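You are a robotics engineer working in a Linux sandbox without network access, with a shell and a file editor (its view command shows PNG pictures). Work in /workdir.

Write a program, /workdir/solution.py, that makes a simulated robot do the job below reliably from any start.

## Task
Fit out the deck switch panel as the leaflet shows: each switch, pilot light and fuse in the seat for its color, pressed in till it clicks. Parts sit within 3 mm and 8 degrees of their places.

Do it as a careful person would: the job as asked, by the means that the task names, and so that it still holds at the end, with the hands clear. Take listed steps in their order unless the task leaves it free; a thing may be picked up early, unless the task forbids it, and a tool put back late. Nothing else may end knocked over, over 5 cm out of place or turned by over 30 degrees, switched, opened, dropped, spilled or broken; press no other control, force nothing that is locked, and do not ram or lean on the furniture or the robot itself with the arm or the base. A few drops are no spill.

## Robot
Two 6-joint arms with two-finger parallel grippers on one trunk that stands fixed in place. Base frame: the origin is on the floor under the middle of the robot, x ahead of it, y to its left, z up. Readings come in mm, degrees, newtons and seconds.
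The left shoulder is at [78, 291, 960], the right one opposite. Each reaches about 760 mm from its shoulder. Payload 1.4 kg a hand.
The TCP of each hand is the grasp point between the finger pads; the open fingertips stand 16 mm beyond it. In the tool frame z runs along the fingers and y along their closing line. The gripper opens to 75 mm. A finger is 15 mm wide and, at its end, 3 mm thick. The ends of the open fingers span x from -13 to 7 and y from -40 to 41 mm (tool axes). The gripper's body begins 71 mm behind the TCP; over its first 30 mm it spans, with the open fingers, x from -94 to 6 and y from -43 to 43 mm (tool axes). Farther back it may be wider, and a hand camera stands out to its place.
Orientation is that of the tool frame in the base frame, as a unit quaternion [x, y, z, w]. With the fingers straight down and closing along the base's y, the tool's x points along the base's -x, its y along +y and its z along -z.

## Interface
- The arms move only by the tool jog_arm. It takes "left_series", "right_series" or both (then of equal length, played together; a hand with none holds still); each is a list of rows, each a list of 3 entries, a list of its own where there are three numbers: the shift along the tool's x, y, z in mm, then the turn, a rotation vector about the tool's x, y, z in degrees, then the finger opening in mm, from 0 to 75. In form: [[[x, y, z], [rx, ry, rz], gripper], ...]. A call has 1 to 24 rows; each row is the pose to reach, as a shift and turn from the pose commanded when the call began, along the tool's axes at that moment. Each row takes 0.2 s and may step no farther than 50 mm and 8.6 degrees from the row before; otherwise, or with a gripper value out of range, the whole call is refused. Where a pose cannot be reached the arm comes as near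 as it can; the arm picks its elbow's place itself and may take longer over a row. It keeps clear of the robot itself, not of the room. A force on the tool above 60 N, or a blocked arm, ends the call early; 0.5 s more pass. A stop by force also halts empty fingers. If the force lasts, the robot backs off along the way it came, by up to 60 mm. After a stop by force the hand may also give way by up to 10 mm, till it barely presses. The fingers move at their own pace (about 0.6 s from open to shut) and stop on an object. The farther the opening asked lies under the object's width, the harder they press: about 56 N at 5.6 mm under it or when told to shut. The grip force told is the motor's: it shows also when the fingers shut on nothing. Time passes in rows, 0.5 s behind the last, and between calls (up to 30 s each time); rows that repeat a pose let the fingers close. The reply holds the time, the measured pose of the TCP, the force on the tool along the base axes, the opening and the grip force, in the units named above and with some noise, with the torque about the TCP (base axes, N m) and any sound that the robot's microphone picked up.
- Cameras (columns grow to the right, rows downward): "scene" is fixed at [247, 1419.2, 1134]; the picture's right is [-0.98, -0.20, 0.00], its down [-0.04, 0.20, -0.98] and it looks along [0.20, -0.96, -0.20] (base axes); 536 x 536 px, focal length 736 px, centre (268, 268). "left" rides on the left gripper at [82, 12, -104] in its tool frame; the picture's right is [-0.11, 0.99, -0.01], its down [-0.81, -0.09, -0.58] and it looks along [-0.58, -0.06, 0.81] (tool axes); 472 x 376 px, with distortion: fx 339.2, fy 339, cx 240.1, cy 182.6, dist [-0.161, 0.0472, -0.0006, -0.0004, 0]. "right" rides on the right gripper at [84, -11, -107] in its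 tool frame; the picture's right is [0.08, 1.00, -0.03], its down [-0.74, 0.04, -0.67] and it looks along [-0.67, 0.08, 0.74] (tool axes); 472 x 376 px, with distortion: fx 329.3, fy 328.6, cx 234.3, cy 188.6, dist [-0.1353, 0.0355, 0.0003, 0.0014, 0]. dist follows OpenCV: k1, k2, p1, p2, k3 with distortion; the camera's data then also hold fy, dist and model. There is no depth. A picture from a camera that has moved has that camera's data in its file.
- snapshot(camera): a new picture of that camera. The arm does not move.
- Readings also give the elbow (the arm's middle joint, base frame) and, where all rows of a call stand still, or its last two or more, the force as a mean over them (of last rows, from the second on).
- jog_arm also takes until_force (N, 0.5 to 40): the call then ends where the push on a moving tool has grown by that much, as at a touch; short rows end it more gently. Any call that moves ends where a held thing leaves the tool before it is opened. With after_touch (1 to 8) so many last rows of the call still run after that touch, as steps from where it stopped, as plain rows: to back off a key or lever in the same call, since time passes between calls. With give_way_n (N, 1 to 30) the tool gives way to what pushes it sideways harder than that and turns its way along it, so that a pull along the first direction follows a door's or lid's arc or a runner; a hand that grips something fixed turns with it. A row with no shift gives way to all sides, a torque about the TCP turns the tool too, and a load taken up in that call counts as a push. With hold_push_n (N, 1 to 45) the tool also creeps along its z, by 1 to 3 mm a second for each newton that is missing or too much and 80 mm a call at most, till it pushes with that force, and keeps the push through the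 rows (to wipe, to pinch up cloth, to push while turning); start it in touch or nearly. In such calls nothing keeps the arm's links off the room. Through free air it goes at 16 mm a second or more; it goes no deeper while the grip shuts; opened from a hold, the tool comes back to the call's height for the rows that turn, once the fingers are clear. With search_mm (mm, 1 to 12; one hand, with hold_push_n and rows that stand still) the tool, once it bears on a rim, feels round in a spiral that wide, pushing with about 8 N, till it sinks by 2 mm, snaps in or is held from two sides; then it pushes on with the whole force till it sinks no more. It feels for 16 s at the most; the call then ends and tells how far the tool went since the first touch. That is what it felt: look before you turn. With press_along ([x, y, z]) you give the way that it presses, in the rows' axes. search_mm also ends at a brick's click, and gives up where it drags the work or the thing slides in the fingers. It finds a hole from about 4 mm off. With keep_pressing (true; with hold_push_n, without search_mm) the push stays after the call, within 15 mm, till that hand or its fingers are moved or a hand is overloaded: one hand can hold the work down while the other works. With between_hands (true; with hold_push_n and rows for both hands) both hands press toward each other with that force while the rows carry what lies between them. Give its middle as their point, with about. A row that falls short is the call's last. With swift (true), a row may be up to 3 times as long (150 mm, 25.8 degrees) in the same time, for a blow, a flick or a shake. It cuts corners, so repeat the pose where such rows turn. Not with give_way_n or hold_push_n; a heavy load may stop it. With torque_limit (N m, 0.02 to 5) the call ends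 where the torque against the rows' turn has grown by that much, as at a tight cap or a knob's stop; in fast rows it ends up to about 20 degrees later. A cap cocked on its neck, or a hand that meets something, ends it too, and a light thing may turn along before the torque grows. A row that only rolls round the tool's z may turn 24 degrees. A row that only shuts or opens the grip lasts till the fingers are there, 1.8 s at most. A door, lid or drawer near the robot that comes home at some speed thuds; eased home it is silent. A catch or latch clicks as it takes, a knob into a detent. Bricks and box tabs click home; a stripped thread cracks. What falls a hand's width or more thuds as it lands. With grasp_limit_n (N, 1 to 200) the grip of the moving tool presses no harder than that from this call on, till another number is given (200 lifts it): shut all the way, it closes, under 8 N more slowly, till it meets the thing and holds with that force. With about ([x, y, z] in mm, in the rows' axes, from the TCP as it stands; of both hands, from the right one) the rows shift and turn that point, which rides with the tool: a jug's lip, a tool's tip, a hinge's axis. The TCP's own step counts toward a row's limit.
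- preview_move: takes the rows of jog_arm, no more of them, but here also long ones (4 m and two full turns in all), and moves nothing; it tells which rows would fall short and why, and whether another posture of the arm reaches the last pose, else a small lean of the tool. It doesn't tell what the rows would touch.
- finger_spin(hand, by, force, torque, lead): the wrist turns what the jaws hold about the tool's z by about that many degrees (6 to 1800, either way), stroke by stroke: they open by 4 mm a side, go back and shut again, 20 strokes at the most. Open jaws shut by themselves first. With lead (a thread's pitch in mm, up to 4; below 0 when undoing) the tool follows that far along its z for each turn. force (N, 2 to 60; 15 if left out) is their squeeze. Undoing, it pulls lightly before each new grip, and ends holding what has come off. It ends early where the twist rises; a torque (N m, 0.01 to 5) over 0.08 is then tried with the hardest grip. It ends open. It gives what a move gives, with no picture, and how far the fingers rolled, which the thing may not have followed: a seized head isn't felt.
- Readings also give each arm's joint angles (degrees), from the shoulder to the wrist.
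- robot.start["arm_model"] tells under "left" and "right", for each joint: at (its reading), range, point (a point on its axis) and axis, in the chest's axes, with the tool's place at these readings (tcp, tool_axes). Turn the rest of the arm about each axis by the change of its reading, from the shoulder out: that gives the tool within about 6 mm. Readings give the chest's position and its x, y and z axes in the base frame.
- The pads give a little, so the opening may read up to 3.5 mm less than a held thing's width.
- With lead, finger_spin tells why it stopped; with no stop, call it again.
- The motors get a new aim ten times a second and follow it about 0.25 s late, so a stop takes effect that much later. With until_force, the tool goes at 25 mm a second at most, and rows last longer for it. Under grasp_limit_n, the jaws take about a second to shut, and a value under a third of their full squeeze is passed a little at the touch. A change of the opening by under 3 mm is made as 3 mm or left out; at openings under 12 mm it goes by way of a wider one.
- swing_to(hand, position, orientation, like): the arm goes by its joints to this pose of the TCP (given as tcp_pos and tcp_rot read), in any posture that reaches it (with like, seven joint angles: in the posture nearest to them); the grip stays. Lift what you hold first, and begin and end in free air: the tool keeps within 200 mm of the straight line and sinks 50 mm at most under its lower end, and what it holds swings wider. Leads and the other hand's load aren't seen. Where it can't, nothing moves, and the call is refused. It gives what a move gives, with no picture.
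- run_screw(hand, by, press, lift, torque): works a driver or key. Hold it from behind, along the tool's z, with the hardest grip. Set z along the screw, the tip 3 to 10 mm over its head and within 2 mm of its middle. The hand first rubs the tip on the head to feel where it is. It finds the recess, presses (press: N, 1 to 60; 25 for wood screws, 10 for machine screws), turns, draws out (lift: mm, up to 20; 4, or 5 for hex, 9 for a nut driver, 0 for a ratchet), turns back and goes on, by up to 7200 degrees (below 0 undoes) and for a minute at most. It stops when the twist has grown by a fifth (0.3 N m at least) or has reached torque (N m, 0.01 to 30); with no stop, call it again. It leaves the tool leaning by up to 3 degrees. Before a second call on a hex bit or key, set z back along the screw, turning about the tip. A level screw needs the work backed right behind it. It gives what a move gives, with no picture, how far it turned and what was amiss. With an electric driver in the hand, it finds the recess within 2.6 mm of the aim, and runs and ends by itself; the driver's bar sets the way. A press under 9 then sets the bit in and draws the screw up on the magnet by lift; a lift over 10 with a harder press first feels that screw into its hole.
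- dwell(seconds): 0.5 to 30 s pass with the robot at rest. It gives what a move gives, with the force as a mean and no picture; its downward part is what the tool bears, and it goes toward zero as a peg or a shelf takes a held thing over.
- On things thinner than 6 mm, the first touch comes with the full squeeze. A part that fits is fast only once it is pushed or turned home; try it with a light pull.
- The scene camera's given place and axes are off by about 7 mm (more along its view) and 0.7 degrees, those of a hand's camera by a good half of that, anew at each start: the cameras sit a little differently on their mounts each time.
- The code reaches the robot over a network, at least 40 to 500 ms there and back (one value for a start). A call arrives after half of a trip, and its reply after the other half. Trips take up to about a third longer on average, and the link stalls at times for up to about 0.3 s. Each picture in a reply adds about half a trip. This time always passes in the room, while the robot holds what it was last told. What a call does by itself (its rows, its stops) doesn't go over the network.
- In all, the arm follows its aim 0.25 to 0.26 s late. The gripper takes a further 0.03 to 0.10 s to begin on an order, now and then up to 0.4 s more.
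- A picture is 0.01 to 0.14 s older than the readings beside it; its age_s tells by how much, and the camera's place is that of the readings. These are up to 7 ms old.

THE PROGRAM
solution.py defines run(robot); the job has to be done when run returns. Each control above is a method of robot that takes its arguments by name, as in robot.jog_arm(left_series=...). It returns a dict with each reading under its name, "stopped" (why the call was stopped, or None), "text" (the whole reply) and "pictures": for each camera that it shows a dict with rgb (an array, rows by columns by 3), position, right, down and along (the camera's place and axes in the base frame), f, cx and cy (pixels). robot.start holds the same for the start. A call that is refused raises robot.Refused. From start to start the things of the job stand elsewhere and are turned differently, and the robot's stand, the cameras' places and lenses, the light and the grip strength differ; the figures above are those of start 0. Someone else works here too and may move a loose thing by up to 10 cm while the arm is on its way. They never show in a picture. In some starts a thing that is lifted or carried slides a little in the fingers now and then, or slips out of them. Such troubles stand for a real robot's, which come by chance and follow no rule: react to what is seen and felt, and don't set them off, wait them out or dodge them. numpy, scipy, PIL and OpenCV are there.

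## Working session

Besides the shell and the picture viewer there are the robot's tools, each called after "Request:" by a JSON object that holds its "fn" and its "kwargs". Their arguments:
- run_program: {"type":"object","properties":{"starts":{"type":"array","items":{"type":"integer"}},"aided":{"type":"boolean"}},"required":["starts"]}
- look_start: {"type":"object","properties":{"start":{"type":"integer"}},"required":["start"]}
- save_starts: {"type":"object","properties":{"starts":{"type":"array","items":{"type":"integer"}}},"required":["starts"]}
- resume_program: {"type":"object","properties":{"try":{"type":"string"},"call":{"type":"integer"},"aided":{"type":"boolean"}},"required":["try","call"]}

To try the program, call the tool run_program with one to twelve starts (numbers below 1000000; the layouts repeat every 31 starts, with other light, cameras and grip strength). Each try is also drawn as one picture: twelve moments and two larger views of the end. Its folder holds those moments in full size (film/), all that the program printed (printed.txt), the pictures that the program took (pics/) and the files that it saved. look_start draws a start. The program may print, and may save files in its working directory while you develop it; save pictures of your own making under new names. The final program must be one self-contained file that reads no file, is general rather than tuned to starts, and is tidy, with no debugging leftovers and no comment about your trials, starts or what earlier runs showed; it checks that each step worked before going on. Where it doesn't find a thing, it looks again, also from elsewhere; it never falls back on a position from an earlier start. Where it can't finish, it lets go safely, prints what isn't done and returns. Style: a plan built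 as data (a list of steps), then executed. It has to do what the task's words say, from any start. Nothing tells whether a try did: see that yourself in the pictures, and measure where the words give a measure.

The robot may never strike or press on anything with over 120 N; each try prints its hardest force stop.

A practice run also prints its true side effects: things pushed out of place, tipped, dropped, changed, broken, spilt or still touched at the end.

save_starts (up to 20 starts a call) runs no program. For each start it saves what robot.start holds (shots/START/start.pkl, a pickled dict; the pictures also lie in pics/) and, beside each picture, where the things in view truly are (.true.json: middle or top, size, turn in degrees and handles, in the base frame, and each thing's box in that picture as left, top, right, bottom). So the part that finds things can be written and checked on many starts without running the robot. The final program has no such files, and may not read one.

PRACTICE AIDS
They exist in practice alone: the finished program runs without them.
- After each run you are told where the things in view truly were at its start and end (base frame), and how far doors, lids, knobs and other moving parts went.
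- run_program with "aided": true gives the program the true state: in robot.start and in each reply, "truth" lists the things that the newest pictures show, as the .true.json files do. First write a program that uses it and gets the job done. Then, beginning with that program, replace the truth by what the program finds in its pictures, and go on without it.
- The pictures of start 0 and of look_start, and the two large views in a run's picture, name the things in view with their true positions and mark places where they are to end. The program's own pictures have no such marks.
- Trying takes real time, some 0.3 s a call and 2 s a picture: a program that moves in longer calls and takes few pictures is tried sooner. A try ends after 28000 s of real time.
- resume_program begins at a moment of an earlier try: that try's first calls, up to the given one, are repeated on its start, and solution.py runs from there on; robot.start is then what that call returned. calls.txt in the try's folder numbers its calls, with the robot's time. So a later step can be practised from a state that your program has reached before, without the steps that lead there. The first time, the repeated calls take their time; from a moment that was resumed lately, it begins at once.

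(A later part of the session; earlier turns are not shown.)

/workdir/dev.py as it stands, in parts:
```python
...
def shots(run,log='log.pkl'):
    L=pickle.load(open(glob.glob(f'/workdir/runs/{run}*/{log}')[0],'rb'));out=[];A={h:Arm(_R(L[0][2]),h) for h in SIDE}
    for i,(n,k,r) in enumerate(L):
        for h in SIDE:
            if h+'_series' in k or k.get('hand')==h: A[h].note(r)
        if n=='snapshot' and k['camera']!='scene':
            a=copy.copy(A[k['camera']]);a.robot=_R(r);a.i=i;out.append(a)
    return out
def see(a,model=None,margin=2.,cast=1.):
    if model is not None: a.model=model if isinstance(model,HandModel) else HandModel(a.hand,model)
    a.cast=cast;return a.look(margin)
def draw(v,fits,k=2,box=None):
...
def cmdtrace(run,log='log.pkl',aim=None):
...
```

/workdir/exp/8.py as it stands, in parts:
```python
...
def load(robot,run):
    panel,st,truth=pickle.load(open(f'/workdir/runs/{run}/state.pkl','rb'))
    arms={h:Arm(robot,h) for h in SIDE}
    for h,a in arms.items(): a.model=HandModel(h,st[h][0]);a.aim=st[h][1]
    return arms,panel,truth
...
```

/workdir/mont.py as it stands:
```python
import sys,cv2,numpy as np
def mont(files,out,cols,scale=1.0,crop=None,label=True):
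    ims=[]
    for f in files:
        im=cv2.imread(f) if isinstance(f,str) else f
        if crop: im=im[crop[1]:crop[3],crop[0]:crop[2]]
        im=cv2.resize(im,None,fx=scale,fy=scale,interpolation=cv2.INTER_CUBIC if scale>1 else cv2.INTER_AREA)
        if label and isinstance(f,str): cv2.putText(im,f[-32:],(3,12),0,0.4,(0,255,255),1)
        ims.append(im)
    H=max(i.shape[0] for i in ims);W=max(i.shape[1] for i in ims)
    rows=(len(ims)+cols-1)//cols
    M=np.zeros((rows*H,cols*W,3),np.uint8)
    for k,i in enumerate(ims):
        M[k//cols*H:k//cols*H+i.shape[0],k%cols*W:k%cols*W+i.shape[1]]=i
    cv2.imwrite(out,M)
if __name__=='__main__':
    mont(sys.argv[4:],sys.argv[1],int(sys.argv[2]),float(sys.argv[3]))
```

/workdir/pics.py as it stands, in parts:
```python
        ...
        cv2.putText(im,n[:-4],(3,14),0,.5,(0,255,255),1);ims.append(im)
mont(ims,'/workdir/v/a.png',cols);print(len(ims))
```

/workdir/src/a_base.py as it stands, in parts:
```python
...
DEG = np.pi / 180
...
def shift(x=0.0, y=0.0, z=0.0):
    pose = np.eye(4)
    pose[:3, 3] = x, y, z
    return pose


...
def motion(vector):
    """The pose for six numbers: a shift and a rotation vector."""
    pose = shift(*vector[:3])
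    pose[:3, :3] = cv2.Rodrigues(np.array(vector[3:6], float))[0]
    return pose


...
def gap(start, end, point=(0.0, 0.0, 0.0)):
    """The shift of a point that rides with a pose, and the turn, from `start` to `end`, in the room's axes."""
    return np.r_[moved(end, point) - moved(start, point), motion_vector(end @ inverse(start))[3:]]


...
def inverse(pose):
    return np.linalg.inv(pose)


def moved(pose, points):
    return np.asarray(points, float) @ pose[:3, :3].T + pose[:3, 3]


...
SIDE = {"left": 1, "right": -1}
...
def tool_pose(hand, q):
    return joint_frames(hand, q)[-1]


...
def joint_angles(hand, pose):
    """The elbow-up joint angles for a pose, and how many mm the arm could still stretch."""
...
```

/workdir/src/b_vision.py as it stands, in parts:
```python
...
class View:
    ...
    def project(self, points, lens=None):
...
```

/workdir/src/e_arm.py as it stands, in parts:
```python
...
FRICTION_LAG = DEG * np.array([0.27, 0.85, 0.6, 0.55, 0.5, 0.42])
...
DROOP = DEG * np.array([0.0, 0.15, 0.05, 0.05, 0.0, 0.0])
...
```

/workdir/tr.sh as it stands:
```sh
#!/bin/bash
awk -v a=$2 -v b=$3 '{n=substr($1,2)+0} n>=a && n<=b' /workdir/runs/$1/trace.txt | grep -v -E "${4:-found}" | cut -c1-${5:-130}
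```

```bash
cd /workdir && cat > t33.py <<'E'
exec(open('dev.py').read())
rowsout=[]
for run in sys.argv[1:]:
    L=pickle.load(open(f'runs/{run}/log.pkl','rb'));aim={};last={}
    for i,(n,k,r) in enumerate(L):
        if n=='swing_to':
            T=shift(*k['position']);T[:3,:3]=Rotation.from_quat(k['orientation']).as_matrix();aim[k['hand']]=T
        if n=='jog_arm':
            h='left' if 'left_series' in k else 'right'
            P=[aim[h]@motion(np.r_[row[0],np.radians(row[1])]) for row in k[h+'_series']];aim[h]=P[-1]
            if h in last and np.abs(k[h+'_series'][-1][0]).max()<.5 and len(P)>7:
                j=len(P)//2-1;tag='ok'
                if r['stopped']: j=int(r['stopped'].split()[3])-1;tag=r['stopped'][28:60]
                g=gap(last[h],P[j]);q=joint_angles(h,last[h])[0];c=joint_angles(h,P[j])[0]
                rowsout.append((np.linalg.norm(g[:3]),f"{run} {i} row {j+1}/{len(P)} d {np.linalg.norm(g[:3]):.0f} a {np.linalg.norm(g[3:])/DEG:.0f} dq {((c-q)/DEG)[1:4].round()} c {(c/DEG)[1:4].round()} {'SNAP' if 'snap' in r['text'] else ''} {tag} {r.get(h+'_mean force') or ''}"))
            T=shift(*r[h+'_tcp_pos']);T[:3,:3]=Rotation.from_quat(r[h+'_tcp_rot']).as_matrix();last[h]=T
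    del L
for d,s in sorted(rowsout):
    if d>265 or ' ok' not in s: print(s)
E
python t33.py 029_start5 029_start8 029_start12 029_start20 028_start5; du -sh runs/029_start5/*
```

```text
029_start12 356 row 5/10 d 164 a 27 dq [10.  6. 11.] c [65. 68. 45.] SNAP : the force on the tool passed i 
029_start8 192 row 8/14 d 239 a 43 dq [14.  8. 20.] c [59. 94. 35.] SNAP : the force on the tool passed i 
029_start5 423 row 10/16 d 255 a 48 dq [12.  8. 27.] c [ 47. 116.  21.]  ): the arm was blocked; the comm 
029_start5 771 row 7/14 d 265 a 45 dq [16. 11. 19.] c [81. 57. 58.] SNAP ok 
029_start8 355 row 7/14 d 267 a 49 dq [12.  7. 29.] c [ 52. 116.   7.]  ok 
029_start8 1096 row 7/14 d 268 a 47 dq [15.  8. 23.] c [78. 62. 52.] SNAP ok 
028_start5 20 row 7/14 d 272 a 46 dq [14. 12. 19.] c [84. 49. 59.] SNAP ok 
029_start8 691 row 8/16 d 274 a 47 dq [16. 10. 20.] c [82. 58. 57.]  ok 
029_start5 658 row 7/14 d 275 a 46 dq [13. 13. 19.] c [82. 56. 54.]  ok 
029_start20 420 row 7/14 d 278 a 47 dq [13.  9. 24.] c [75. 66. 39.] SNAP ok 
028_start5 48 row 12/24 d 283 a 49 dq [17.  9. 23.] c [85. 50. 60.]  ok 
029_start5 569 row 8/16 d 285 a 54 dq [14. 10. 30.] c [ 52. 111.  31.]  ok 
029_start8 615 row 8/16 d 288 a 47 dq [14. 10. 24.] c [76. 69. 36.]  ok 
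029_start8 693 row 11/18 d 291 a 50 dq [18. 10. 22.] c [83. 59. 59.]  ): the arm was blocked (hand on  
029_start12 428 row 8/16 d 293 a 50 dq [14.  8. 27.] c [74. 70. 35.] SNAP ok 
028_start5 22 row 8/16 d 297 a 52 dq [18.  9. 25.] c [86. 50. 61.]  ok 
029_start8 692 row 8/16 d 300 a 52 dq [18. 12. 22.] c [84. 59. 59.]  ok 
029_start8 1048 row 8/16 d 300 a 51 dq [16.  9. 26.] c [82. 58. 50.] SNAP ok 
029_start8 752 row 9/18 d 301 a 52 dq [16. 13. 22.] c [96. 31. 70.]  ok 
029_start5 659 row 8/16 d 303 a 51 dq [16. 13. 22.] c [84. 57. 56.]  ok 
029_start8 356 row 9/16 d 308 a 57 dq [14.  9. 34.] c [ 54. 117.  12.]  : the arm was blocked; the comma 
029_start8 753 row 11/18 d 309 a 52 dq [16. 13. 23.] c [96. 31. 69.]  d): the arm was blocked; the com 
029_start5 570 row 9/16 d 310 a 61 dq [16. 10. 34.] c [ 53. 112.  34.] SNAP : the arm was blocked; the comma 
028_start5 46 row 12/24 d 322 a 56 dq [19. 12. 26.] c [88. 51. 64.]  ok 
028_start5 44 row 10/20 d 323 a 57 dq [19. 12. 26.] c [88. 51. 64.]  ok 
028_start5 24 row 9/18 d 323 a 57 dq [19. 12. 26.] c [88. 51. 64.]  ok 
029_start5 660 row 9/18 d 329 a 57 dq [18. 14. 26.] c [86. 58. 59.]  ok 
029_start8 616 row 9/18 d 330 a 56 dq [16. 11. 29.] c [79. 70. 40.]  ok 
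028_start5 26 row 10/18 d 348 a 62 dq [20. 14. 28.] c [89. 52. 66.]  d): the arm was blocked (hand on 
029_start5 661 row 10/18 d 355 a 63 dq [20. 15. 28.] c [87. 59. 62.]  d): the arm was blocked (hand on 
029_start8 617 row 10/18 d 363 a 63 dq [18. 11. 33.] c [81. 72. 44.]  d): the arm was blocked; the com 
028_start5 35 row 11/20 d 369 a 67 dq [23. 13. 31.] c [91. 53. 69.]  d): the arm was blocked (hand on 
36K	runs/029_start5/calls.txt
16K	runs/029_start5/ck1120.pkl
12K	runs/029_start5/ck1143.pkl
12K	runs/029_start5/ck1150.pkl
12K	runs/029_start5/ck120.pkl
12K	runs/029_start5/ck1349.pkl
12K	runs/029_start5/ck1356.pkl
12K	runs/029_start5/ck148.pkl
12K	runs/029_start5/ck1556.pkl
12K	runs/029_start5/ck1563.pkl
12K	runs/029_start5/ck1586.pkl
12K	runs/029_start5/ck1593.pkl
12K	runs/029_start5/ck1620.pkl
12K	runs/029_start5/ck188.pkl
12K	runs/029_start5/ck221.pkl
12K	runs/029_start5/ck256.pkl
12K	runs/029_start5/ck286.pkl
12K	runs/029_start5/ck315.pkl
12K	runs/029_start5/ck345.pkl
12K	runs/029_start5/ck386.pkl
16K	runs/029_start5/ck449.pkl
16K	runs/029_start5/ck492.pkl
16K	runs/029_start5/ck537.pkl
16K	runs/029_start5/ck596.pkl
12K	runs/029_start5/ck687.pkl
12K	runs/029_start5/ck737.pkl
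12K	runs/029_start5/ck775.pkl
12K	runs/029_start5/ck808.pkl
12K	runs/029_start5/ck845.pkl
12K	runs/029_start5/ck915.pkl
16K	runs/029_start5/ck940.pkl
2.2M	runs/029_start5/film
1.1M	runs/029_start5/film.png
179M	runs/029_start5/log.pkl
85M	runs/029_start5/pics
4.0K	runs/029_start5/printed.txt
72K	runs/029_start5/solution.py
4.0K	runs/029_start5/state.pkl
48K	runs/029_start5/trace.txt
```

```bash
cd /workdir && cat > crop.py <<'E'
# crop.py cols size scale run:i,i,i run:i,...
exec(open('/workdir/dev.py').read())
cols,size,k=int(sys.argv[1]),int(sys.argv[2]),float(sys.argv[3]);ims=[]
for spec in sys.argv[4:]:
    run,ids=spec.split(':');ids=[int(x) for x in ids.split(',')]
    panel,st,_=pickle.load(open(f'/workdir/runs/{run}/state.pkl','rb'))
    S={a.i:a for a in shots(run)}
    for i in ids:
        a=S[max(j for j in S if j<=i)]
        v=see(a,st[a.hand][0],3,st[a.hand][2])
        c=v.project(moved(inverse(v.pose)@v.tool,[6,0,18]))
        im=draw(v,[],k,(c[0],c[1],size,size)) if size else draw(v,[],k)
        cv2.putText(im,f'{run[9:]} {a.i} {a.hand[0]}',(3,16),0,.6,(0,255,255),2);ims.append(im)
    del S
mont(ims,'/workdir/v/a.png',cols)
E
python crop.py 6 100 3 029_start5:298,302,545,549,617,715,756,961,967 029_start8:327,330,452,599,1071,1086,1117 029_start12:399,403 029_start20:282,400,567,611,629,639; grep -h -B3 -A3 REFIT runs/029_start*/trace.txt | grep -E 'held|REFIT' | cut -c1-70 | grep -B1 REFIT | grep -v -e '--'
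```

```text
#403    held 0.55 w 30.4 0.2 0.2 -1.5 | 0.1 0.4 -0.0
#403    !! REFIT 0.88 0.7 0.2 -11.4 | 0.1 5.8 -0.0
#282    held 0.57 w 27.5 -1.5 -0.8 -1.4 | -0.1 0.8 0.0
#282    !! REFIT 0.91 -0.2 -0.8 0.0 | -0.1 -0.5 0.0
#400    held 0.65 w 27.5 0.5 -0.9 0.6 | -0.1 0.3 0.0
#400    !! REFIT 1.00 2.5 -0.9 -0.2 | -0.2 3.9 0.1
#567    held 0.42 w 13.5 -1.6 1.1 -4.0 | 0.4 0.5 -0.0
#567    !! REFIT 1.00 -0.2 -0.7 -0.8 | 0.5 0.9 0.0
#611    held 0.61 w 13.5 1.9 -0.8 -0.8 | -0.1 -0.3 -0.0
#611    !! REFIT 0.85 -1.5 -1.0 0.4 | -0.1 3.1 -0.0
#629    held 0.70 w 13.5 -0.6 -1.1 0.3 | -0.1 1.9 -0.0
#629    !! REFIT 0.76 -2.0 -1.2 -0.3 | -0.1 10.3 -0.0
#639    held 0.64 w 13.5 -2.2 -1.2 0.3 | -0.1 9.0 -0.0
#639    !! REFIT 0.98 4.0 -0.8 -2.0 | -0.1 2.0 -0.0
#302    held 0.67 w 26.9 0.3 -0.0 -0.1 | -0.0 -0.2 -0.0
#302    !! REFIT 1.00 2.1 0.0 -0.8 | 0.0 3.0 -0.0
#549    held 0.53 w 13.0 0.4 -0.3 0.7 | 0.5 0.2 0.0
#549    !! REFIT 0.98 3.8 -7.5 -1.6 | -1.4 -0.7 -0.0
#617    held 0.62 w 14.7 -0.2 0.0 1.9 | -0.0 -0.0 0.0
#617    !! REFIT 0.75 2.4 0.2 1.8 | 0.0 0.2 0.0
#715    held 0.46 w 13.0 -0.3 0.9 -1.4 | -1.3 -0.4 -0.0
#715    !! REFIT 0.84 -1.0 2.3 0.5 | -6.4 -1.7 -0.0
#756    held 0.39 w 12.6 -0.5 0.5 0.3 | 0.2 0.3 -0.0
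#756    !! REFIT 0.98 4.5 -0.8 -1.3 | 0.1 -0.4 -0.0
#961    held 0.56 w 22.6 -0.0 -0.2 0.8 | -0.1 1.4 -0.0
#961    !! REFIT 0.90 1.7 -0.2 6.2 | -0.4 7.0 -0.2
#967    held 0.62 w 22.6 1.9 -0.1 6.1 | -0.7 6.7 -0.2
#967    !! REFIT 0.93 4.5 -0.6 7.8 | -0.7 3.8 -0.5
#1171    held 0.55 w 17.9 -4.2 -0.3 -3.1 | 0.0 0.6 -0.0
#1171    !! REFIT 0.98 -1.2 -0.4 -1.2 | -0.6 -0.5 0.2
#330    held 0.63 w 27.7 0.0 -0.1 -1.8 | 0.0 0.2 -0.0
#330    !! REFIT 1.00 -1.1 -0.0 -0.8 | 0.0 12.2 -0.0
#452    held 0.49 w 27.7 0.2 -0.6 -0.5 | -0.1 -0.1 0.0
#452    !! REFIT 0.98 2.0 -0.6 0.6 | -0.2 -2.9 0.1
#599    held 0.67 w 27.7 0.2 -0.7 -1.0 | -0.1 0.9 0.0
#599    !! REFIT 0.98 0.5 -0.7 -0.8 | -0.1 6.7 0.0
#1071    held 0.62 w 13.7 0.8 -0.6 -0.1 | -0.1 0.2 -0.0
#1071    !! REFIT 0.86 -3.7 -0.9 1.2 | -0.1 5.0 -0.0
#1086    held 0.69 w 13.7 -3.5 -0.9 1.2 | -0.1 5.1 -0.0
#1086    !! REFIT 0.84 2.6 -0.7 -5.0 | -0.1 2.4 -0.0
#1117    held 0.60 w 13.7 0.1 -0.6 -0.4 | -0.1 0.7 0.0
#1117    !! REFIT 0.83 -1.7 -0.7 0.1 | -0.1 5.6 0.0
```

View /workdir/v/a.png

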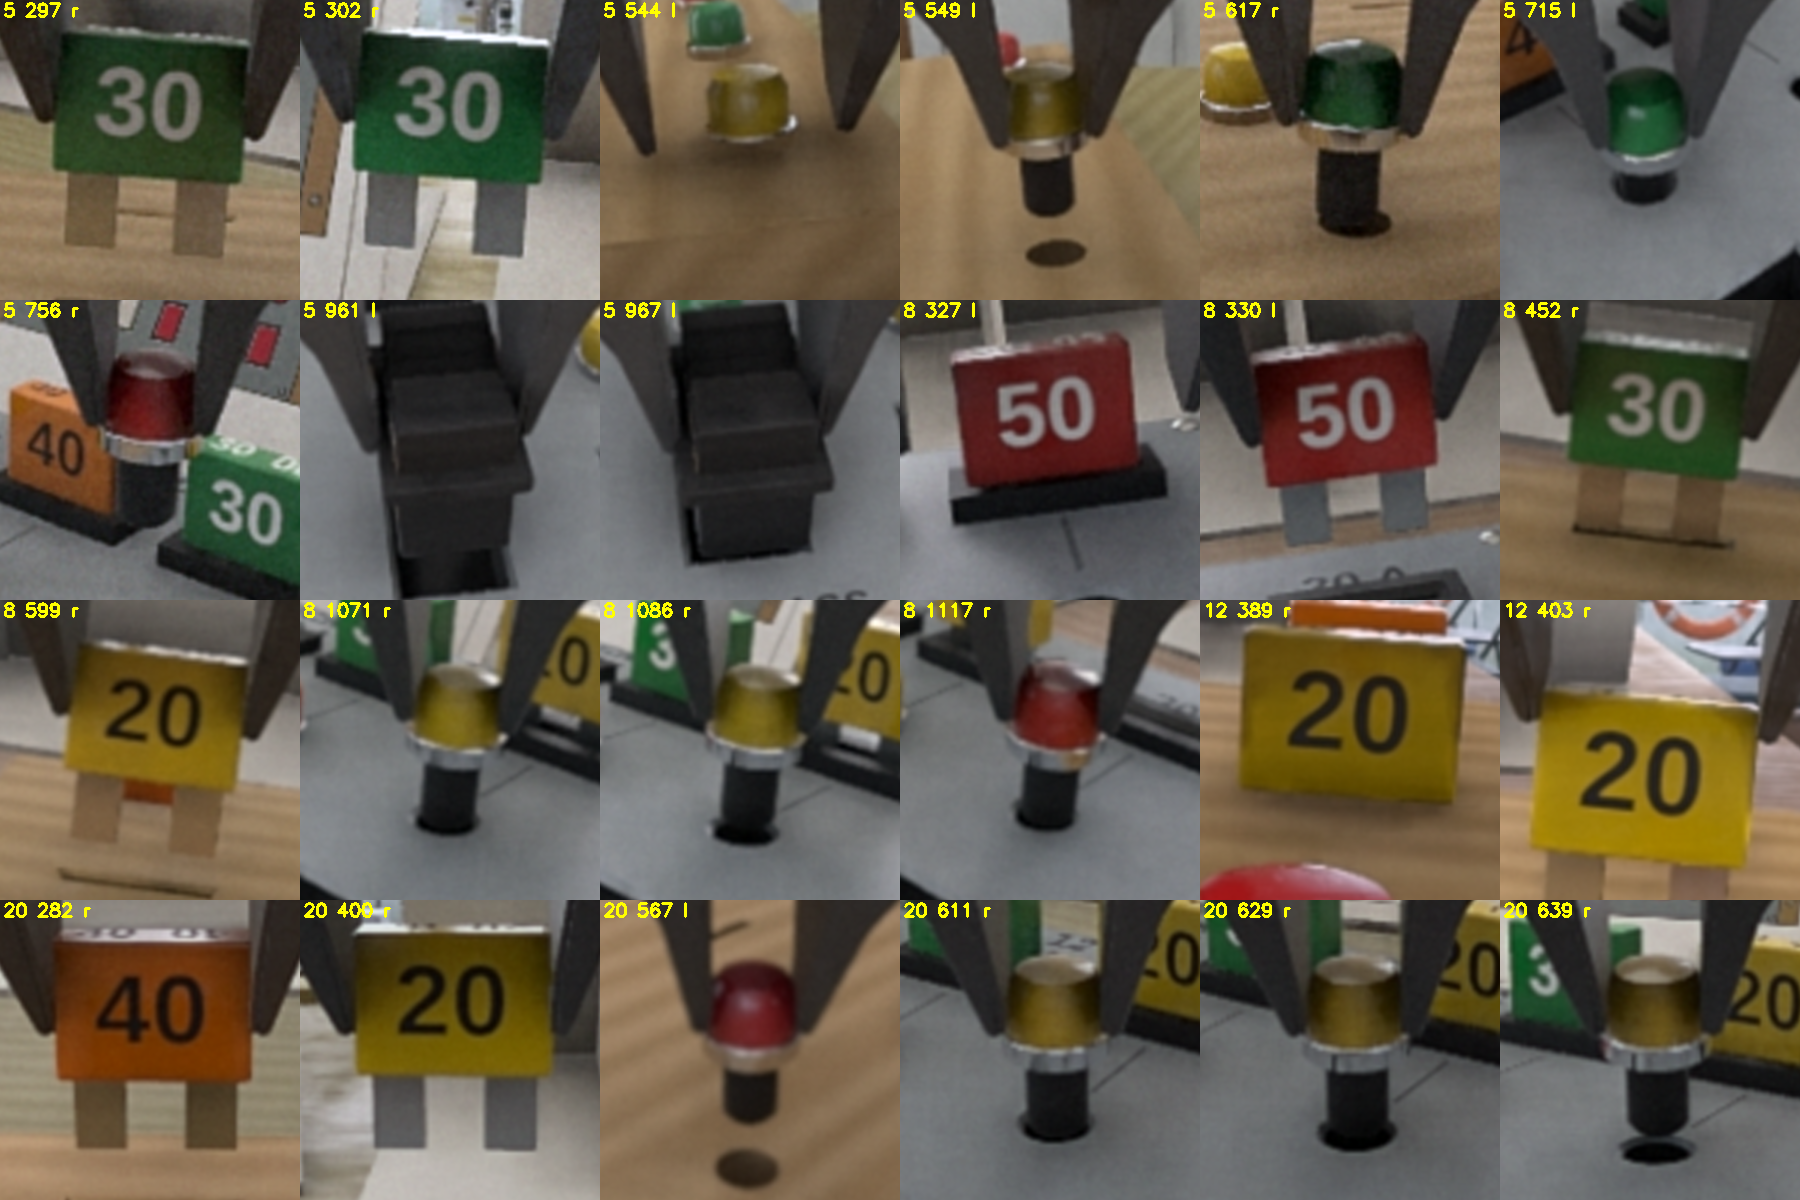

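```bash
cd /workdir && ./tr.sh 029_start12 380 415 'panel|found'; echo; ./tr.sh 029_start5 940 985 'found'; echo;  ./tr.sh 029_start5 1150 1200 'found'; echo; ./tr.sh 029_start8 1225 1275 'found|panel'
```

```text
#382 yellow fuse in seat 5 [ 590.9 -291.4  759.1] [('right', 46, 31, 4)]
#385    part 0.91 0.96 -2.8 0.0 0.3 | -0.0 0.0 -1.1
#387    part 0.85 0.91 0.6 -0.3 -0.0 | 0.0 0.0 -0.7
#389    part 0.91 0.90 0.4 0.5 -0.4 | -0.0 -0.0 0.2
#400    part 0.87 0.91 0.7 -0.0 -0.1 | -0.1 0.0 -0.0
#400   at part 9 -0.8 0.5 0.5 | 0.5 -0.3 0.0
#403    held 0.55 w 30.4 0.2 0.2 -1.5 | 0.1 0.4 -0.0
#403    !! REFIT 0.88 0.7 0.2 -11.4 | 0.1 5.8 -0.0
#408    held 0.96 w 30.4 0.6 0.2 -11.3 | 0.3 7.1 -0.1
#410    held 0.88 w 30.4 0.6 0.2 -11.3 | 0.3 7.7 -0.1

#940 black switch in seat 1 [504.1 169.1 782.6] [('left', 18, 18, 0)]
#943    panel 0.99 132 -0.2 0.9 -0.7 | 0.0 -0.0 -0.0
#943    part 0.56 0.84 0.2 0.3 -0.2 | 0.1 0.1 0.2
#945    panel 1.00 91 -0.2 0.6 -0.2 | 0.0 -0.0 0.0
#945    part 0.65 0.79 0.1 -0.4 0.4 | 0.0 0.2 -0.2
#947    panel 1.00 81 -0.1 0.6 -0.3 | 0.0 0.0 -0.0
#947    part 0.60 0.71 -0.2 0.1 -0.1 | 0.0 0.1 0.3
#958    panel 1.00 83 -0.1 0.4 0.0 | 0.0 0.0 -0.0
#958    part 0.67 0.70 0.1 -0.3 0.4 | 0.2 0.1 -0.1
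#958   at part 9 0.6 -1.0 -0.5 | -0.3 0.5 0.3
#961    held 0.56 w 22.6 -0.0 -0.2 0.8 | -0.1 1.4 -0.0
#961    !! REFIT 0.90 1.7 -0.2 6.2 | -0.4 7.0 -0.2
#965    held 0.94 w 22.6 1.9 -0.1 6.3 | -0.6 7.1 -0.2
#965    panel 1.00 115 -0.8 0.1 -0.6 | 0.1 -0.0 -0.0
#967    held 0.62 w 22.6 1.9 -0.1 6.1 | -0.7 6.7 -0.2
#967    !! REFIT 0.93 4.5 -0.6 7.8 | -0.7 3.8 -0.5
#967    panel 0.99 89 -0.4 0.2 -0.1 | 0.0 -0.0 0.0
#977   hover 0 9 0.5 -1.1 21.7 | 0.0 0.4 1.0
#978    down 1.7 -2.4 18.1 | -0.4 0.1 0.3 [-1.   0.2  6.4]
#979    push 6 1.2 -1.7 17.4 | -0.2 0.2 0.4 [-1.6  1.2  6.5] False
#982    held 0.75 w 22.6 4.3 -0.5 7.8 | -0.7 3.5 -0.6
#982    panel 1.00 91 -0.4 -0.7 1.1 | 0.1 -0.0 0.0

#1150 white switch in seat 3 [602.2 304.1 756.1] [('left', 20, 18, 2)]
#1153    part 0.90 0.83 -0.1 2.3 0.2 | -0.0 0.0 0.1
#1155    part 0.91 0.88 -0.1 -0.7 0.4 | -0.0 0.1 0.1
#1157    part 0.95 0.75 0.2 0.7 -0.1 | -0.1 0.1 -0.1
#1168    part 0.95 0.76 0.1 -0.2 0.2 | -0.0 -0.0 0.1
#1168   at part 9 1.8 -0.5 -0.5 | 0.1 0.9 0.2
#1171    held 0.55 w 17.9 -4.2 -0.3 -3.1 | 0.0 0.6 -0.0
#1171    !! REFIT 0.98 -1.2 -0.4 -1.2 | -0.6 -0.5 0.2
#1175    held 0.98 w 17.9 -1.3 -0.4 -1.1 | -0.9 -0.6 0.3
#1175    panel 0.97 151 -0.2 -0.1 0.0 | 0.0 -0.0 -0.0
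#1177    held 0.89 w 17.8 -1.4 -0.3 -1.0 | -0.9 -0.7 0.3
#1177    panel 0.98 128 -0.3 -0.3 -0.4 | 0.1 -0.0 -0.1
#1187   hover 0 9 1.9 -2.1 21.6 | 0.0 0.2 0.2
#1188    down 4.2 -4.4 17.3 | -0.7 -0.6 0.1 [1.5 0.2 5.8]
#1189    push 6 3.6 -4.4 15.7 | -0.3 0.4 0.1 [-2.7  1.1  4.9] False
#1192    held 0.96 w 17.8 -1.5 -0.3 -1.0 | -0.9 -0.5 0.3
#1192    panel 0.99 123 0.0 -0.2 0.8 | 0.0 -0.0 -0.0

#1231   hover -4 9 -1.1 -0.9 18.6 | -0.1 0.2 0.2
#1232    down 1.4 -2.0 16.5 | -0.2 -0.5 -0.0 [0.8 0.1 1. ]
#1233    push 6 -0.7 -1.3 13.7 | 0.1 0.8 0.0 [-0.8  1.3  2.9] False
#1234    lowered 1.0 -1.0 0.4 | 0.2 0.5 0.0 [-1.5  0.   1.2]
#1235    push 3 0.7 -0.9 0.2 | 0.3 0.5 0.0 [ 0.2 -0.1  2.4] False
#1236    stroke 11 0.6 -0.8 -0.1 | 0.3 0.6 0.0 [-2.4  0.1  4.7] False
#1237    stroke 16 0.5 -0.9 0.1 | 0.3 0.8 0.1 [-3.   1.3  2.3] False
#1238    stroke 22 0.5 -1.0 0.0 | 0.3 0.8 0.1 [-4.5  1.   2.4] False
#1239    stroke 28 0.7 -0.9 0.4 | 0.3 0.7 0.0 [0.7 0.8 4.3] False
#1240    stroke 33 0.6 -0.9 0.3 | 0.3 0.7 0.1 [-1.4 -0.1  2.8] False
#1241    stroke 37 0.3 -1.1 -0.8 | 0.2 0.8 0.1 [-1.2  1.4  1.9] True
#1242    push 0 0.7 -1.2 -0.2 | 0.2 0.7 0.1 [-0.5  1.1  1. ] True
#1245 black switch in seat 2 [493.9 520.3 748.5] [('left', 18, 19, 1)]
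#1248    part 1.00 0.90 0.5 -1.0 -0.9 | -0.0 0.0 0.1
#1250    part 1.00 0.86 0.7 -0.2 -0.2 | 0.0 0.0 0.1
#1252    part 0.99 0.83 -0.2 -0.4 0.1 | -0.0 0.0 0.0
#1263    unsettled
#1265    part 0.97 0.84 0.2 0.4 0.0 | -0.0 0.1 0.1
#1265   at part 9 4.9 0.2 2.8 | -0.3 0.2 -0.1
#1268    held 0.78 w 18.3 4.2 0.7 -2.3 | 0.3 -0.1 0.3
#1273    held 0.99 w 18.3 4.2 0.7 -2.3 | 0.6 -0.3 0.4
#1275    held 0.94 w 18.3 4.2 0.6 -2.3 | 0.9 -0.4 0.4
```

```bash
cd /workdir && cat > ct.py <<'E'
exec(open('/workdir/dev.py').read())
run=sys.argv[1];C=cmdtrace(run);prev=None
for i,h,n,c,q,T,r in C:
    if any(int(a)<=i<=int(b) for a,b in zip(sys.argv[2::2],sys.argv[3::2])):
        print(i,h[0],n,'q',(q/DEG).round(1),'dq',((q-prev)/DEG).round(1),'c-q',((c-q)/DEG).round(1),np.round(r[h+'_contact_force']))
    prev=q
E
python ct.py 029_start5 1156 1167 1176 1189; python ct.py 029_start8 1251 1262
```

```text
1156 l 10 q [-1.4 60.2 59.6 37.6 86.3 -5.5] dq [-0.4  2.   1.7 -3.5 -0.1 -0.1] c-q [-0.4 -0.3  1.4 -0.8  0.4 -0.4] [0. 0. 1.]
1158 l 2 q [-1.4 60.3 58.  39.1 86.3 -5.5] dq [-0.   0.  -1.6  1.5 -0.  -0. ] c-q [-0.5 -0.2 -0.   0.4  0.  -0.7] [-3.  1.  0.]
1159 l 2 q [-1.4 60.5 59.1 38.8 86.3 -5.6] dq [ 0.   0.2  1.2 -0.3  0.1 -0. ] c-q [-0.5 -0.3 -0.3  0.4 -0.  -0.8] [-4.  0.  1.]
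1160 l 2 q [-1.5 60.3 59.2 38.  86.3 -5.5] dq [-0.1 -0.1  0.1 -0.7 -0.1  0. ] c-q [-0.5 -1.4 -0.1 -0.2  0.  -0.9] [ 1. -1. -1.]
1161 l 2 q [-1.2 60.4 58.1 39.3 86.7 -5.6] dq [ 0.3  0.1 -1.1  1.3  0.4 -0. ] c-q [-0.3 -0.2 -0.5  0.5  0.4 -1. ] [-5. -0. -0.]
1162 l 2 q [-1.1 60.6 57.7 39.4 86.6 -5.6] dq [ 0.1  0.2 -0.4  0.1 -0.1 -0. ] c-q [-0.1 -0.3  0.2  0.7  0.1 -1. ] [-1.  1.  0.]
1163 l 2 q [-1.4 60.5 57.8 39.7 86.6 -5.8] dq [-0.2 -0.   0.1  0.3  0.1 -0.2] c-q [-0.4 -0.2 -0.   0.7 -0.  -0.9] [-4.  0.  0.]
1164 l 2 q [-1.2 60.8 57.3 39.7 86.7 -5.3] dq [ 0.1  0.3 -0.5 -0.   0.1  0.6] c-q [-0.1 -0.5  0.5 -0.1  0.6 -0.1] [ 1. -0.  1.]
1165 l 2 q [-1.5 60.6 57.8 39.8 85.7 -5.4] dq [-0.2 -0.3  0.6  0.1 -1.  -0.2] c-q [-0.4 -0.  -0.3  0.6  0.  -0.8] [-0. -0.  0.]
1166 l 2 q [-1.4 60.9 57.4 39.5 86.4 -5.4] dq [ 0.1  0.3 -0.4 -0.3  0.7 -0. ] c-q [-0.1 -0.4  0.2 -0.3  0.7 -1. ] [-3. -0.  0.]
1167 l 2 q [-1.3 61.1 56.8 40.1 86.5 -5.5] dq [ 0.1  0.2 -0.6  0.6  0.  -0. ] c-q [-0.1 -0.4 -0.3  0.7  0.7 -1. ] [-2. -1.  0.]
1176 l 10 q [27.7 47.  72.6 40.6 97.5 26.4] dq [ 0.3  2.3  1.7 -3.2  0.1 -0.1] c-q [-0.  -0.4  1.5 -0.6  0.7 -0.8] [-1.  1.  0.]
1178 l 2 q [27.6 46.8 72.2 41.7 97.7 26.3] dq [-0.1 -0.1 -0.4  1.1  0.2 -0.1] c-q [ 0.1 -1.2  0.3  0.1  0.6 -0.8] [ 1. -0. -0.]
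1179 l 2 q [27.7 47.  71.9 41.6 97.7 27.2] dq [ 0.1  0.2 -0.3 -0.1  0.1  0.9] c-q [-0.1 -0.3  0.3  0.1  0.7 -0.2] [-3.  2. -0.]
1180 l 2 q [27.8 47.6 70.8 42.6 97.5 26.6] dq [ 0.1  0.6 -1.   1.  -0.2 -0.5] c-q [-0.1 -0.6  0.9 -0.1  0.3 -1.1] [-1.  1. -1.]
1181 l 2 q [27.7 48.  70.2 43.3 97.9 26.4] dq [-0.1  0.4 -0.7  0.7  0.4 -0.2] c-q [ 0.1 -0.6  0.7 -0.1  0.6 -0.9] [-4.  3. -1.]
1182 l 2 q [27.7 48.1 69.9 43.4 97.7 25.9] dq [ 0.   0.1 -0.3  0.1 -0.2 -0.5] c-q [-0.  -0.3  0.3 -0.2  0.1 -0.9] [-3.  1. -0.]
1183 l 2 q [27.8 48.2 69.4 44.1 97.9 26.4] dq [ 0.   0.1 -0.4  0.6  0.2  0.5] c-q [-0.  -0.2  0.3  0.2  0.6 -0.4] [-2.  1.  0.]
1184 l 2 q [27.8 46.8 73.  39.8 97.5 25.8] dq [ 0.  -1.4  3.6 -4.3 -0.3 -0.5] c-q [-0.  -1.7  1.4 -0.4  0.3 -0.7] [ 1. -1.  1.]
1185 l 2 q [27.8 46.7 72.9 40.9 97.7 26.1] dq [-0.  -0.1 -0.1  1.1  0.1  0.3] c-q [ 0.  -1.3  0.1  0.5  0.8 -0.2] [-2.  1. -2.]
1186 l 2 q [27.8 46.7 72.1 41.3 97.7 25.9] dq [ 0.   0.  -0.8  0.4  0.  -0.1] c-q [ 0.  -1.2  0.6 -0.3  0.8 -0.8] [ 0.  0. -1.]
1187 l 2 q [27.7 46.8 72.2 41.1 97.7 26.1] dq [-0.1  0.1  0.1 -0.1  0.   0.2] c-q [ 0.1 -0.2  0.9  0.1  1.  -0.1] [ 0. -1. -0.]
1188 l 11 q [27.6 46.8 73.3 39.  97.4 26.2] dq [-0.1 -0.   1.2 -2.1 -0.3  0.1] c-q [-0.2 -0.4  1.9 -1.1  0.3 -0.6] [2. 0. 6.]
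1189 l 5 q [27.7 47.9 71.5 40.8 97.4 26.3] dq [ 0.1  1.1 -1.8  1.8  0.   0.1] c-q [-0.1  2.1  1.3  1.7  0.2 -0.2] [-3.  1.  5.]
1251 l 11 q [-28.3  54.3  71.4  42.9  74.7 -56.3] dq [-0.4  2.1  2.4 -4.5 -0.1 -0.1] c-q [-0.5  0.3  1.  -0.1  0.4 -0.8] [ 0.  1. -0.]
1253 l 2 q [-28.3  54.4  70.5  44.7  74.5 -56.4] dq [ 0.   0.1 -1.   1.7 -0.1 -0.1] c-q [-0.6 -0.2  0.7 -0.1  0.2 -0.7] [-0. -0. -0.]
1254 l 2 q [-28.3  54.4  70.5  44.3  74.6 -56.6] dq [ 0.   0.  -0.  -0.4  0.1 -0.2] c-q [-0.7 -0.2  1.2 -0.7 -0.  -0.7] [-2. -1.  1.]
1255 l 2 q [-28.4  54.5  70.3  44.7  74.4 -56.6] dq [-0.1  0.1 -0.2  0.4 -0.2  0. ] c-q [-0.6 -0.2  1.3 -0.3  0.2 -0.6] [-0. -1.  0.]
1256 l 2 q [-28.1  54.6  70.3  44.9  75.3 -56.7] dq [ 0.3  0.   0.1  0.3  0.8 -0.2] c-q [-0.3 -0.2  1.3 -0.4  0.5 -0.6] [-1. -2. -0.]
1257 l 2 q [-28.   55.6  69.5  45.2  75.2 -56.2] dq [ 0.1  1.  -0.8  0.3 -0.   0.6] c-q [-0.1 -0.1  0.8 -0.4  0.6  0.1] [-1. -1.  0.]
1258 l 2 q [-28.2  54.9  71.5  43.1  75.2 -56.2] dq [-0.2 -0.6  1.9 -2.2 -0.1  0. ] c-q [-0.5 -2.   1.2 -0.5  0.1 -0.7] [2. 2. 0.]
1259 l 2 q [-28.2  55.   70.7  44.5  75.2 -56.2] dq [ 0.   0.1 -0.8  1.5  0.1 -0. ] c-q [-0.6 -1.7  0.5 -0.  -0.  -0.8] [-1.  0. -0.]
1260 l 2 q [-28.2  54.9  69.7  44.7  75.2 -56.2] dq [-0.1 -0.1 -0.9  0.2  0.  -0. ] c-q [-0.5 -1.4  0.9 -0.2 -0.  -0.8] [ 0.  0. -0.]
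1261 l 2 q [-28.2  55.   69.8  45.8  75.  -56.7] dq [ 0.   0.1  0.   1.1 -0.2 -0.5] c-q [-0.5 -0.2  0.6  0.1  0.2 -0.6] [-2. -1. -0.]
1262 l 2 q [-28.4  55.1  69.   45.5  74.9 -56.3] dq [-0.1  0.1 -0.8 -0.3 -0.1  0.4] c-q [-0.5 -0.2  0.7 -0.5  0.1 -0.3] [ 2.  0. -0.]
```

```bash
cd /workdir && cat > t34.py <<'E'
exec(open('/workdir/dev.py').read())
for run in sys.argv[1:]:
    C=cmdtrace(run)
    L=pickle.load(open(f'runs/{run}/log.pkl','rb'))
    for hand in SIDE:
        sw=[i for i,(n,k,r) in enumerate(L) if n=='swing_to' and k['hand']==hand]
        rows=[];prev=None
        for i,h,n,c,q,T,r in C:
            if h!=hand: continue
            if prev is not None and abs(r[h+'_contact_force'][2])<2 and n>4:
                d=q-prev;rows.append(np.r_[i,np.where(np.abs(d)>1.5*DEG,c-q-np.sign(d)*FRICTION_LAG+DROOP,np.nan)/DEG])
            prev=q
        rows=np.array(rows);cuts=sorted(set(sw+list(range(0,len(L),300))+[len(L)]))
        for a,b in zip(cuts,cuts[1:]):
            x=rows[(rows[:,0]>a)&(rows[:,0]<b)]
            if len(x)>6: print(run,hand,a,'SW' if a in sw else '  ',len(x),np.nanmedian(x[:,1:],axis=0))
    del L,C
E
python t34.py 029_start5 029_start20 029_start8 2>/dev/null
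```

```text
029_start5 left 1 SW 59 [ 0.01  0.13 -0.06  0.04  0.03 -0.04]
029_start5 left 300    15 [ 0.09  0.09 -0.14  0.29 -0.07 -0.48]
029_start5 left 424 SW 51 [-0.05  0.2  -0.29  0.11 -0.72 -0.38]
029_start5 left 600    28 [-0.26 -0.95  0.55  0.2   0.64 -0.42]
029_start5 left 900    77 [-0.19 -0.73  0.38  0.23  0.42 -0.57]
029_start5 left 1200    61 [-0.24 -0.83  1.18 -0.33  0.2  -0.7 ]
029_start5 left 1500    48 [-0.18 -0.73  0.12  0.33  0.33 -0.62]
029_start5 right 2 SW 83 [-0.01  0.23 -0.3   0.18  0.   -0.04]
029_start5 right 300    55 [ 0.04 -0.2  -0.29  0.16  0.4  -0.09]
029_start5 right 600    9 [-0.07 -1.7   1.47 -0.18  1.11 -0.77]
029_start5 right 662 SW 66 [ 0.01  0.13 -0.13 -0.01 -0.1   0.02]
029_start5 right 1500    9 [-0.02  0.18 -0.11  0.12  0.07 -0.05]
029_start20 left 1 SW 60 [ 0.01  0.13 -0.2   0.12  0.07  0.05]
029_start20 left 300    80 [-0.01 -0.08 -0.03  0.13  0.09  0.02]
029_start20 left 600    82 [ 0.03 -0.08 -0.12  0.3   0.07 -0.01]
029_start20 left 900    7 [-0.01 -0.21 -0.23  0.45   nan -0.05]
029_start20 right 2 SW 74 [-0.    0.07 -0.13  0.07  0.01 -0.04]
029_start20 right 300    61 [ 0.12  0.05  0.06 -0.05  0.12  0.06]
029_start20 right 600    34 [ 0.11 -0.05  0.37 -0.11  0.18  0.12]
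029_start8 left 1 SW 41 [ 0.02  0.2  -0.34  0.14 -0.    0.01]
029_start8 left 300    11 [ 0.05  0.16 -0.21  0.22  0.46  0.03]
029_start8 left 357 SW 37 [ 0.06  0.09 -0.2   0.09  0.47 -0.03]
029_start8 left 600    8 [-0.13 -0.9   1.34 -0.44  0.8  -0.8 ]
029_start8 left 694 SW 36 [-0.01 -0.61  1.56 -0.4   0.68 -0.08]
029_start8 left 900    31 [-0.44 -0.64  0.94 -0.22  0.08 -0.44]
029_start8 left 1200    74 [-0.08 -0.71  1.42 -0.5   0.44 -0.07]
029_start8 left 1500    76 [-0.07 -0.81  1.82 -1.01  0.39 -0.08]
029_start8 left 1800    36 [ 0.06 -0.65  2.01 -1.1   0.35 -0.03]
029_start8 right 2 SW 75 [-0.02  0.11 -0.12  0.15  0.08 -0.04]
029_start8 right 300    50 [-0.26 -0.22 -0.45  0.34  0.88 -0.6 ]
029_start8 right 492 SW 13 [ 0.06  0.04 -0.26 -0.05  0.41  0.07]
029_start8 right 618 SW 27 [ 0.05 -0.04  0.17 -0.18 -0.03  0.09]
029_start8 right 754 SW 28 [ 0.04  0.08 -0.02 -0.06  0.23  0.11]
029_start8 right 900    70 [ 0.05  0.11 -0.27  0.11  0.3   0.08]
```

```bash
cd /workdir && cat > t34.py <<'E'
exec(open('/workdir/dev.py').read())
run,hand,lo,hi=sys.argv[1:5]
C=cmdtrace(run);prev=None
for i,h,n,c,q,T,r in C:
    if h!=hand: continue
    if prev is not None and int(lo)<=i<=int(hi) and n>2:
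        d=q-prev;print(i,n,'c',(c/DEG).round().astype(int),'sl %.0f'%joint_angles(h,tool_pose(h,c))[1],' '.join('  .  ' if abs(x)<.7*DEG else '%5.1f'%y for x,y in zip(d,(c-q-np.sign(d)*FRICTION_LAG+DROOP)/DEG)))
    prev=q
E
python t34.py 029_start8 left 694 830; python t34.py 029_start5 right 255 392
```

```text
695 4 c [ 28  65  48  37 106  26] sl 23   .     .    -0.5   0.6   .     .  
696 6 c [ 28  65  48  37 106  26] sl 23   .     .     .     .     .     .  
697 11 c [ 28  62  45  41 106  26] sl 20   .    -0.1   0.1  -0.0   .     .  
698 7 c [ 29  55  52  43 107  27] sl 29   0.1  -0.7   0.0  -0.4   .    -0.1
700 6 c [ 29  55  52  43 107  27] sl 29   .     .     .     .     .     .  
701 7 c [ 29  55  44  51 106  27] sl 18   .     .    -0.1   0.1   .     .  
703 24 c [-21   2 108  70  90 -23] sl 163  -0.0   0.4  -0.1  -0.3   1.0   0.0
791 24 c [47 45 73 25 91  2] sl 67   0.0  -0.6   1.6  -0.4  -0.2  -0.9
792 6 c [49 50 65 25 91  1] sl 51   0.3  -0.6   1.9   .     .     0.1
793 7 c [49 56 61 23 91  1] sl 43   .    -0.3   1.4  -0.2   .     .  
795 10 c [48 71 39 31 90  1] sl 12   .    -1.1   2.9  -1.1   .     .  
797 12 c [48 73 42 26 91  2] sl 16   .    -1.3   2.4  -0.7   .     .  
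810 6 c [48 73 39 28 91  1] sl 13   .     .     .     .     .     .  
811 12 c [48 72 33 35 91  1] sl 7   .     .     4.8  -2.2   .     .  
814 6 c [48 72 33 35 91  1] sl 7   .     .     7.2  -3.9   .     .  
815 8 c [47 61 37 40 90  1] sl 11   .    -1.0   1.9  -1.4   .     .  
817 24 c [-10   0 111  66  87 -15] sl 174  -0.0   0.0  -0.8  -0.0   1.5   0.2
818 8 c [-21   4 106  70  90 -23] sl 160  -0.2  -0.6   0.1   0.2   0.4   0.1
258 18 c [ -6  16 128  -8  63 -25] sl 235  -0.0  -0.1  -0.0  -0.4   0.1   0.3
259 6 c [ -5  23 126 -13  65 -23] sl 228   0.0  -0.4   0.7  -0.8   0.1   0.1
261 9 c [ -2  33 119 -18  67 -22] sl 204   0.2  -0.0  -0.0   0.1   0.0  -0.2
263 11 c [ -2  37 121 -23  67 -22] sl 211   .    -0.0  -0.3   0.1   .     .  
267 6 c [ -2  36 121 -24  68 -22] sl 210   .     .     .     .     .     .  
268 10 c [ -2  32 120 -18  68 -22] sl 206   .     0.0   0.3  -0.2   .     .  
270 11 c [ -2  22 116  -6  67 -22] sl 193   .     0.1  -0.2  -0.2   .     .  
271 24 c [ 43  67  37  34 124  29] sl 11   0.1  -0.0   0.2  -0.3   0.1   0.0
273 7 c [ 43  69  39  31 124  29] sl 12   .     0.5  -0.9   0.4   .     .  
275 10 c [ 43  72  37  29 124  29] sl 11   .     0.3   0.1  -0.2   .     .  
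278 10 c [ 43  73  39  27 124  29] sl 13   .     .     .    -0.2   .     .  
279 7 c [ 43  74  40  33 121  29] sl 14   .     .     .     .    -1.5   .  
280 10 c [ 43  70  42  25 124  29] sl 15   .     0.7  -0.2   0.1  -0.4   .  
281 6 c [ 43  73  41  28 123  29] sl 15   .     .     .     .     .     .  
282 6 c [ 43  73  41  28 123  29] sl 15   .     0.6   1.7   .     .     .  
283 6 c [ 43  72  40  26 124  29] sl 14   .     .    -1.5   1.3   .     .  
284 6 c [ 43  72  40  26 124  29] sl 14   .     .     .    -0.6   .     .  
285 11 c [ 42  69  37  31 124  29] sl 11   .     0.0  -0.3   0.3   .     .  
286 7 c [ 44  61  47  31 126  30] sl 21   0.1   0.0  -0.7   .    -0.0  -0.1
287 24 c [-13  27 105  15  63 -34] sl 156   0.1   1.6  -1.6   1.2  -0.1   0.1
288 6 c [-11  32 105   9  65 -32] sl 154  -0.0  -0.0  -0.1  -0.1  -0.1   0.0
290 10 c [ -8  41  98   6  66 -30] sl 134   0.0  -0.1   0.0   0.1  -0.3  -0.0
292 11 c [ -8  44 100   1  65 -31] sl 141   .    -0.1  -0.2   0.1   .     .  
295 6 c [ -8  44 100   1  65 -31] sl 141   .     .     .     .     .     .  
296 10 c [ -9  39  99   6  65 -31] sl 135   .    -0.2   0.2  -0.1   .     .  
298 11 c [ -9  33  94  18  65 -31] sl 121   .    -0.2   0.2   0.1   .     .  
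299 24 c [ 38  65  39  42 117  29] sl 12   0.1   0.8  -1.7   1.0   0.2   0.3
300 3 c [ 38  65  37  42 117  29] sl 11   .     .    -1.7   1.0   .     .  
301 6 c [ 38  67  38  39 117  29] sl 12   .    -0.2   0.6  -0.6   .     .  
303 10 c [ 39  62  53  26 119  28] sl 29   0.1   0.0  -0.4   0.1   0.2   0.3
308 11 c [ 39  63  55  23 119  27] sl 33   .     .    -0.2  -0.1   .     .  
309 9 c [ 39  64  56  22 119  28] sl 34   .     .     .    -0.6   .     .  
310 5 c [ 38  64  56  25 118  28] sl 35   .     .    -0.5   3.1   .     .  
311 6 c [ 38  64  56  25 118  28] sl 35   .     0.8   .     .     .     .  
312 5 c [ 38  63  55  23 119  28] sl 33   .     .     .     .     .     .  
313 6 c [ 38  63  55  23 119  28] sl 33   .     .     .     .     .     .  
314 11 c [ 38  60  52  27 118  28] sl 29   .     0.0  -0.4   0.5   .     .  
315 7 c [ 40  54  59  28 120  29] sl 40   0.0   0.3  -0.9   0.3  -0.1  -0.1
316 17 c [  7  13 121  15  78 -20] sl 210   0.2   0.4  -0.4   1.5   0.1   0.4
317 6 c [  9  20 119   9  79 -19] sl 202   0.2  -0.2   0.0  -0.0   .    -0.0
319 10 c [ 11  31 112   4  80 -17] sl 179   0.1   0.0  -0.0  -0.1   0.1  -0.2
321 11 c [ 11  34 115  -1  81 -16] sl 188   .    -0.3   0.3  -0.5   .     .  
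326 6 c [ 10  33 114   1  80 -17] sl 185   .     .     .     .     .     .  
327 10 c [ 10  29 112   5  80 -17] sl 179   .    -0.1   0.5  -0.5   .     .  
329 11 c [ 10  22 107  18  80 -17] sl 161   .     0.1   0.1  -0.3   .     .  
330 18 c [ 33  64  37  50 110  27] sl 11   0.0   0.9  -1.7   0.8   0.0   0.2
331 7 c [ 32  66  36  48 109  27] sl 10   .     0.6  -1.1   0.5   .     .  
333 10 c [ 33  67  41  44 110  27] sl 14   .    -0.1   0.0  -0.1   .     .  
337 11 c [ 33  65  43  41 110  27] sl 17   .     1.2  -0.7   0.1   .     .  
338 7 c [ 33  68  45  45 108  27] sl 19   .     .    -0.1   4.7   .     .  
339 8 c [ 33  66  46  39 110  27] sl 20   .     .     .     .     .     .  
340 5 c [ 33  67  46  41 109  27] sl 20   .     .     .     .     .     .  
341 6 c [ 33  67  46  41 109  27] sl 20   .     .     .     .     .     .  
342 5 c [ 33  66  45  40 110  27] sl 19   .     .     .     .     .     .  
343 6 c [ 33  66  45  40 110  27] sl 19   .     .     .     .     .     .  
344 11 c [ 32  63  41  45 110  27] sl 14   .     0.3  -0.9   0.6   .     .  
345 7 c [ 34  56  50  45 111  28] sl 26   0.1   0.0  -0.4   .     .     0.1
346 16 c [  1  32  90  32  74 -31] sl 109   0.1   0.2  -1.2   0.9  -0.1   0.3
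347 6 c [  2  38  88  27  75 -29] sl 104   0.1  -0.0   0.1  -0.1   .    -0.0
349 10 c [  5  47  81  24  78 -24] sl 86   0.1   0.2  -0.2   0.3   0.1   0.4
351 11 c [  5  50  84  20  77 -24] sl 93   .     0.1  -0.3  -0.1   .     .  
359 6 c [  5  49  84  20  77 -24] sl 93   .     .     .     .     .     .  
360 10 c [  5  46  81  24  77 -24] sl 87   .    -0.3   0.6  -0.5   .     .  
362 11 c [  5  41  75  36  77 -24] sl 71   .     0.0  -0.1   0.0   .     .  
363 16 c [ 28  62  40  52 106  24] sl 13   0.1   0.2  -0.4   0.4   0.3   0.1
364 6 c [ 28  62  45  47 106  24] sl 19   .     .    -0.7   0.4   .     .  
366 10 c [ 28  62  48  43 106  23] sl 23   .     0.3  -0.3   0.1   .     .  
378 10 c [ 28  63  50  41 106  23] sl 25   .     .     .    -0.8   .     0.4
379 6 c [ 28  64  51  44 105  23] sl 27   .     .     0.5   3.9   .     .  
380 9 c [ 28  62  52  39 106  24] sl 28   .     .     0.4  -0.5   .     .  
381 5 c [ 28  63  51  41 105  23] sl 27   .     .     .     .     .     .  
382 6 c [ 28  63  51  41 105  23] sl 27   .     0.7   .     .     .     .  
383 5 c [ 28  62  50  40 106  23] sl 26   .     .     .     .     .     .  
384 6 c [ 28  62  50  40 106  23] sl 26   .     .     .     .     .     .  
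385 11 c [ 28  60  47  45 106  23] sl 21   .     0.3  -1.1   0.7   .     .  
386 7 c [ 29  52  56  45 107  24] sl 34   0.1   0.3  -1.1   .     .     .  
387 24 c [-19   3 107  72  93 -20] sl 160   0.3   0.3  -0.6  -0.3   0.8   0.3
```

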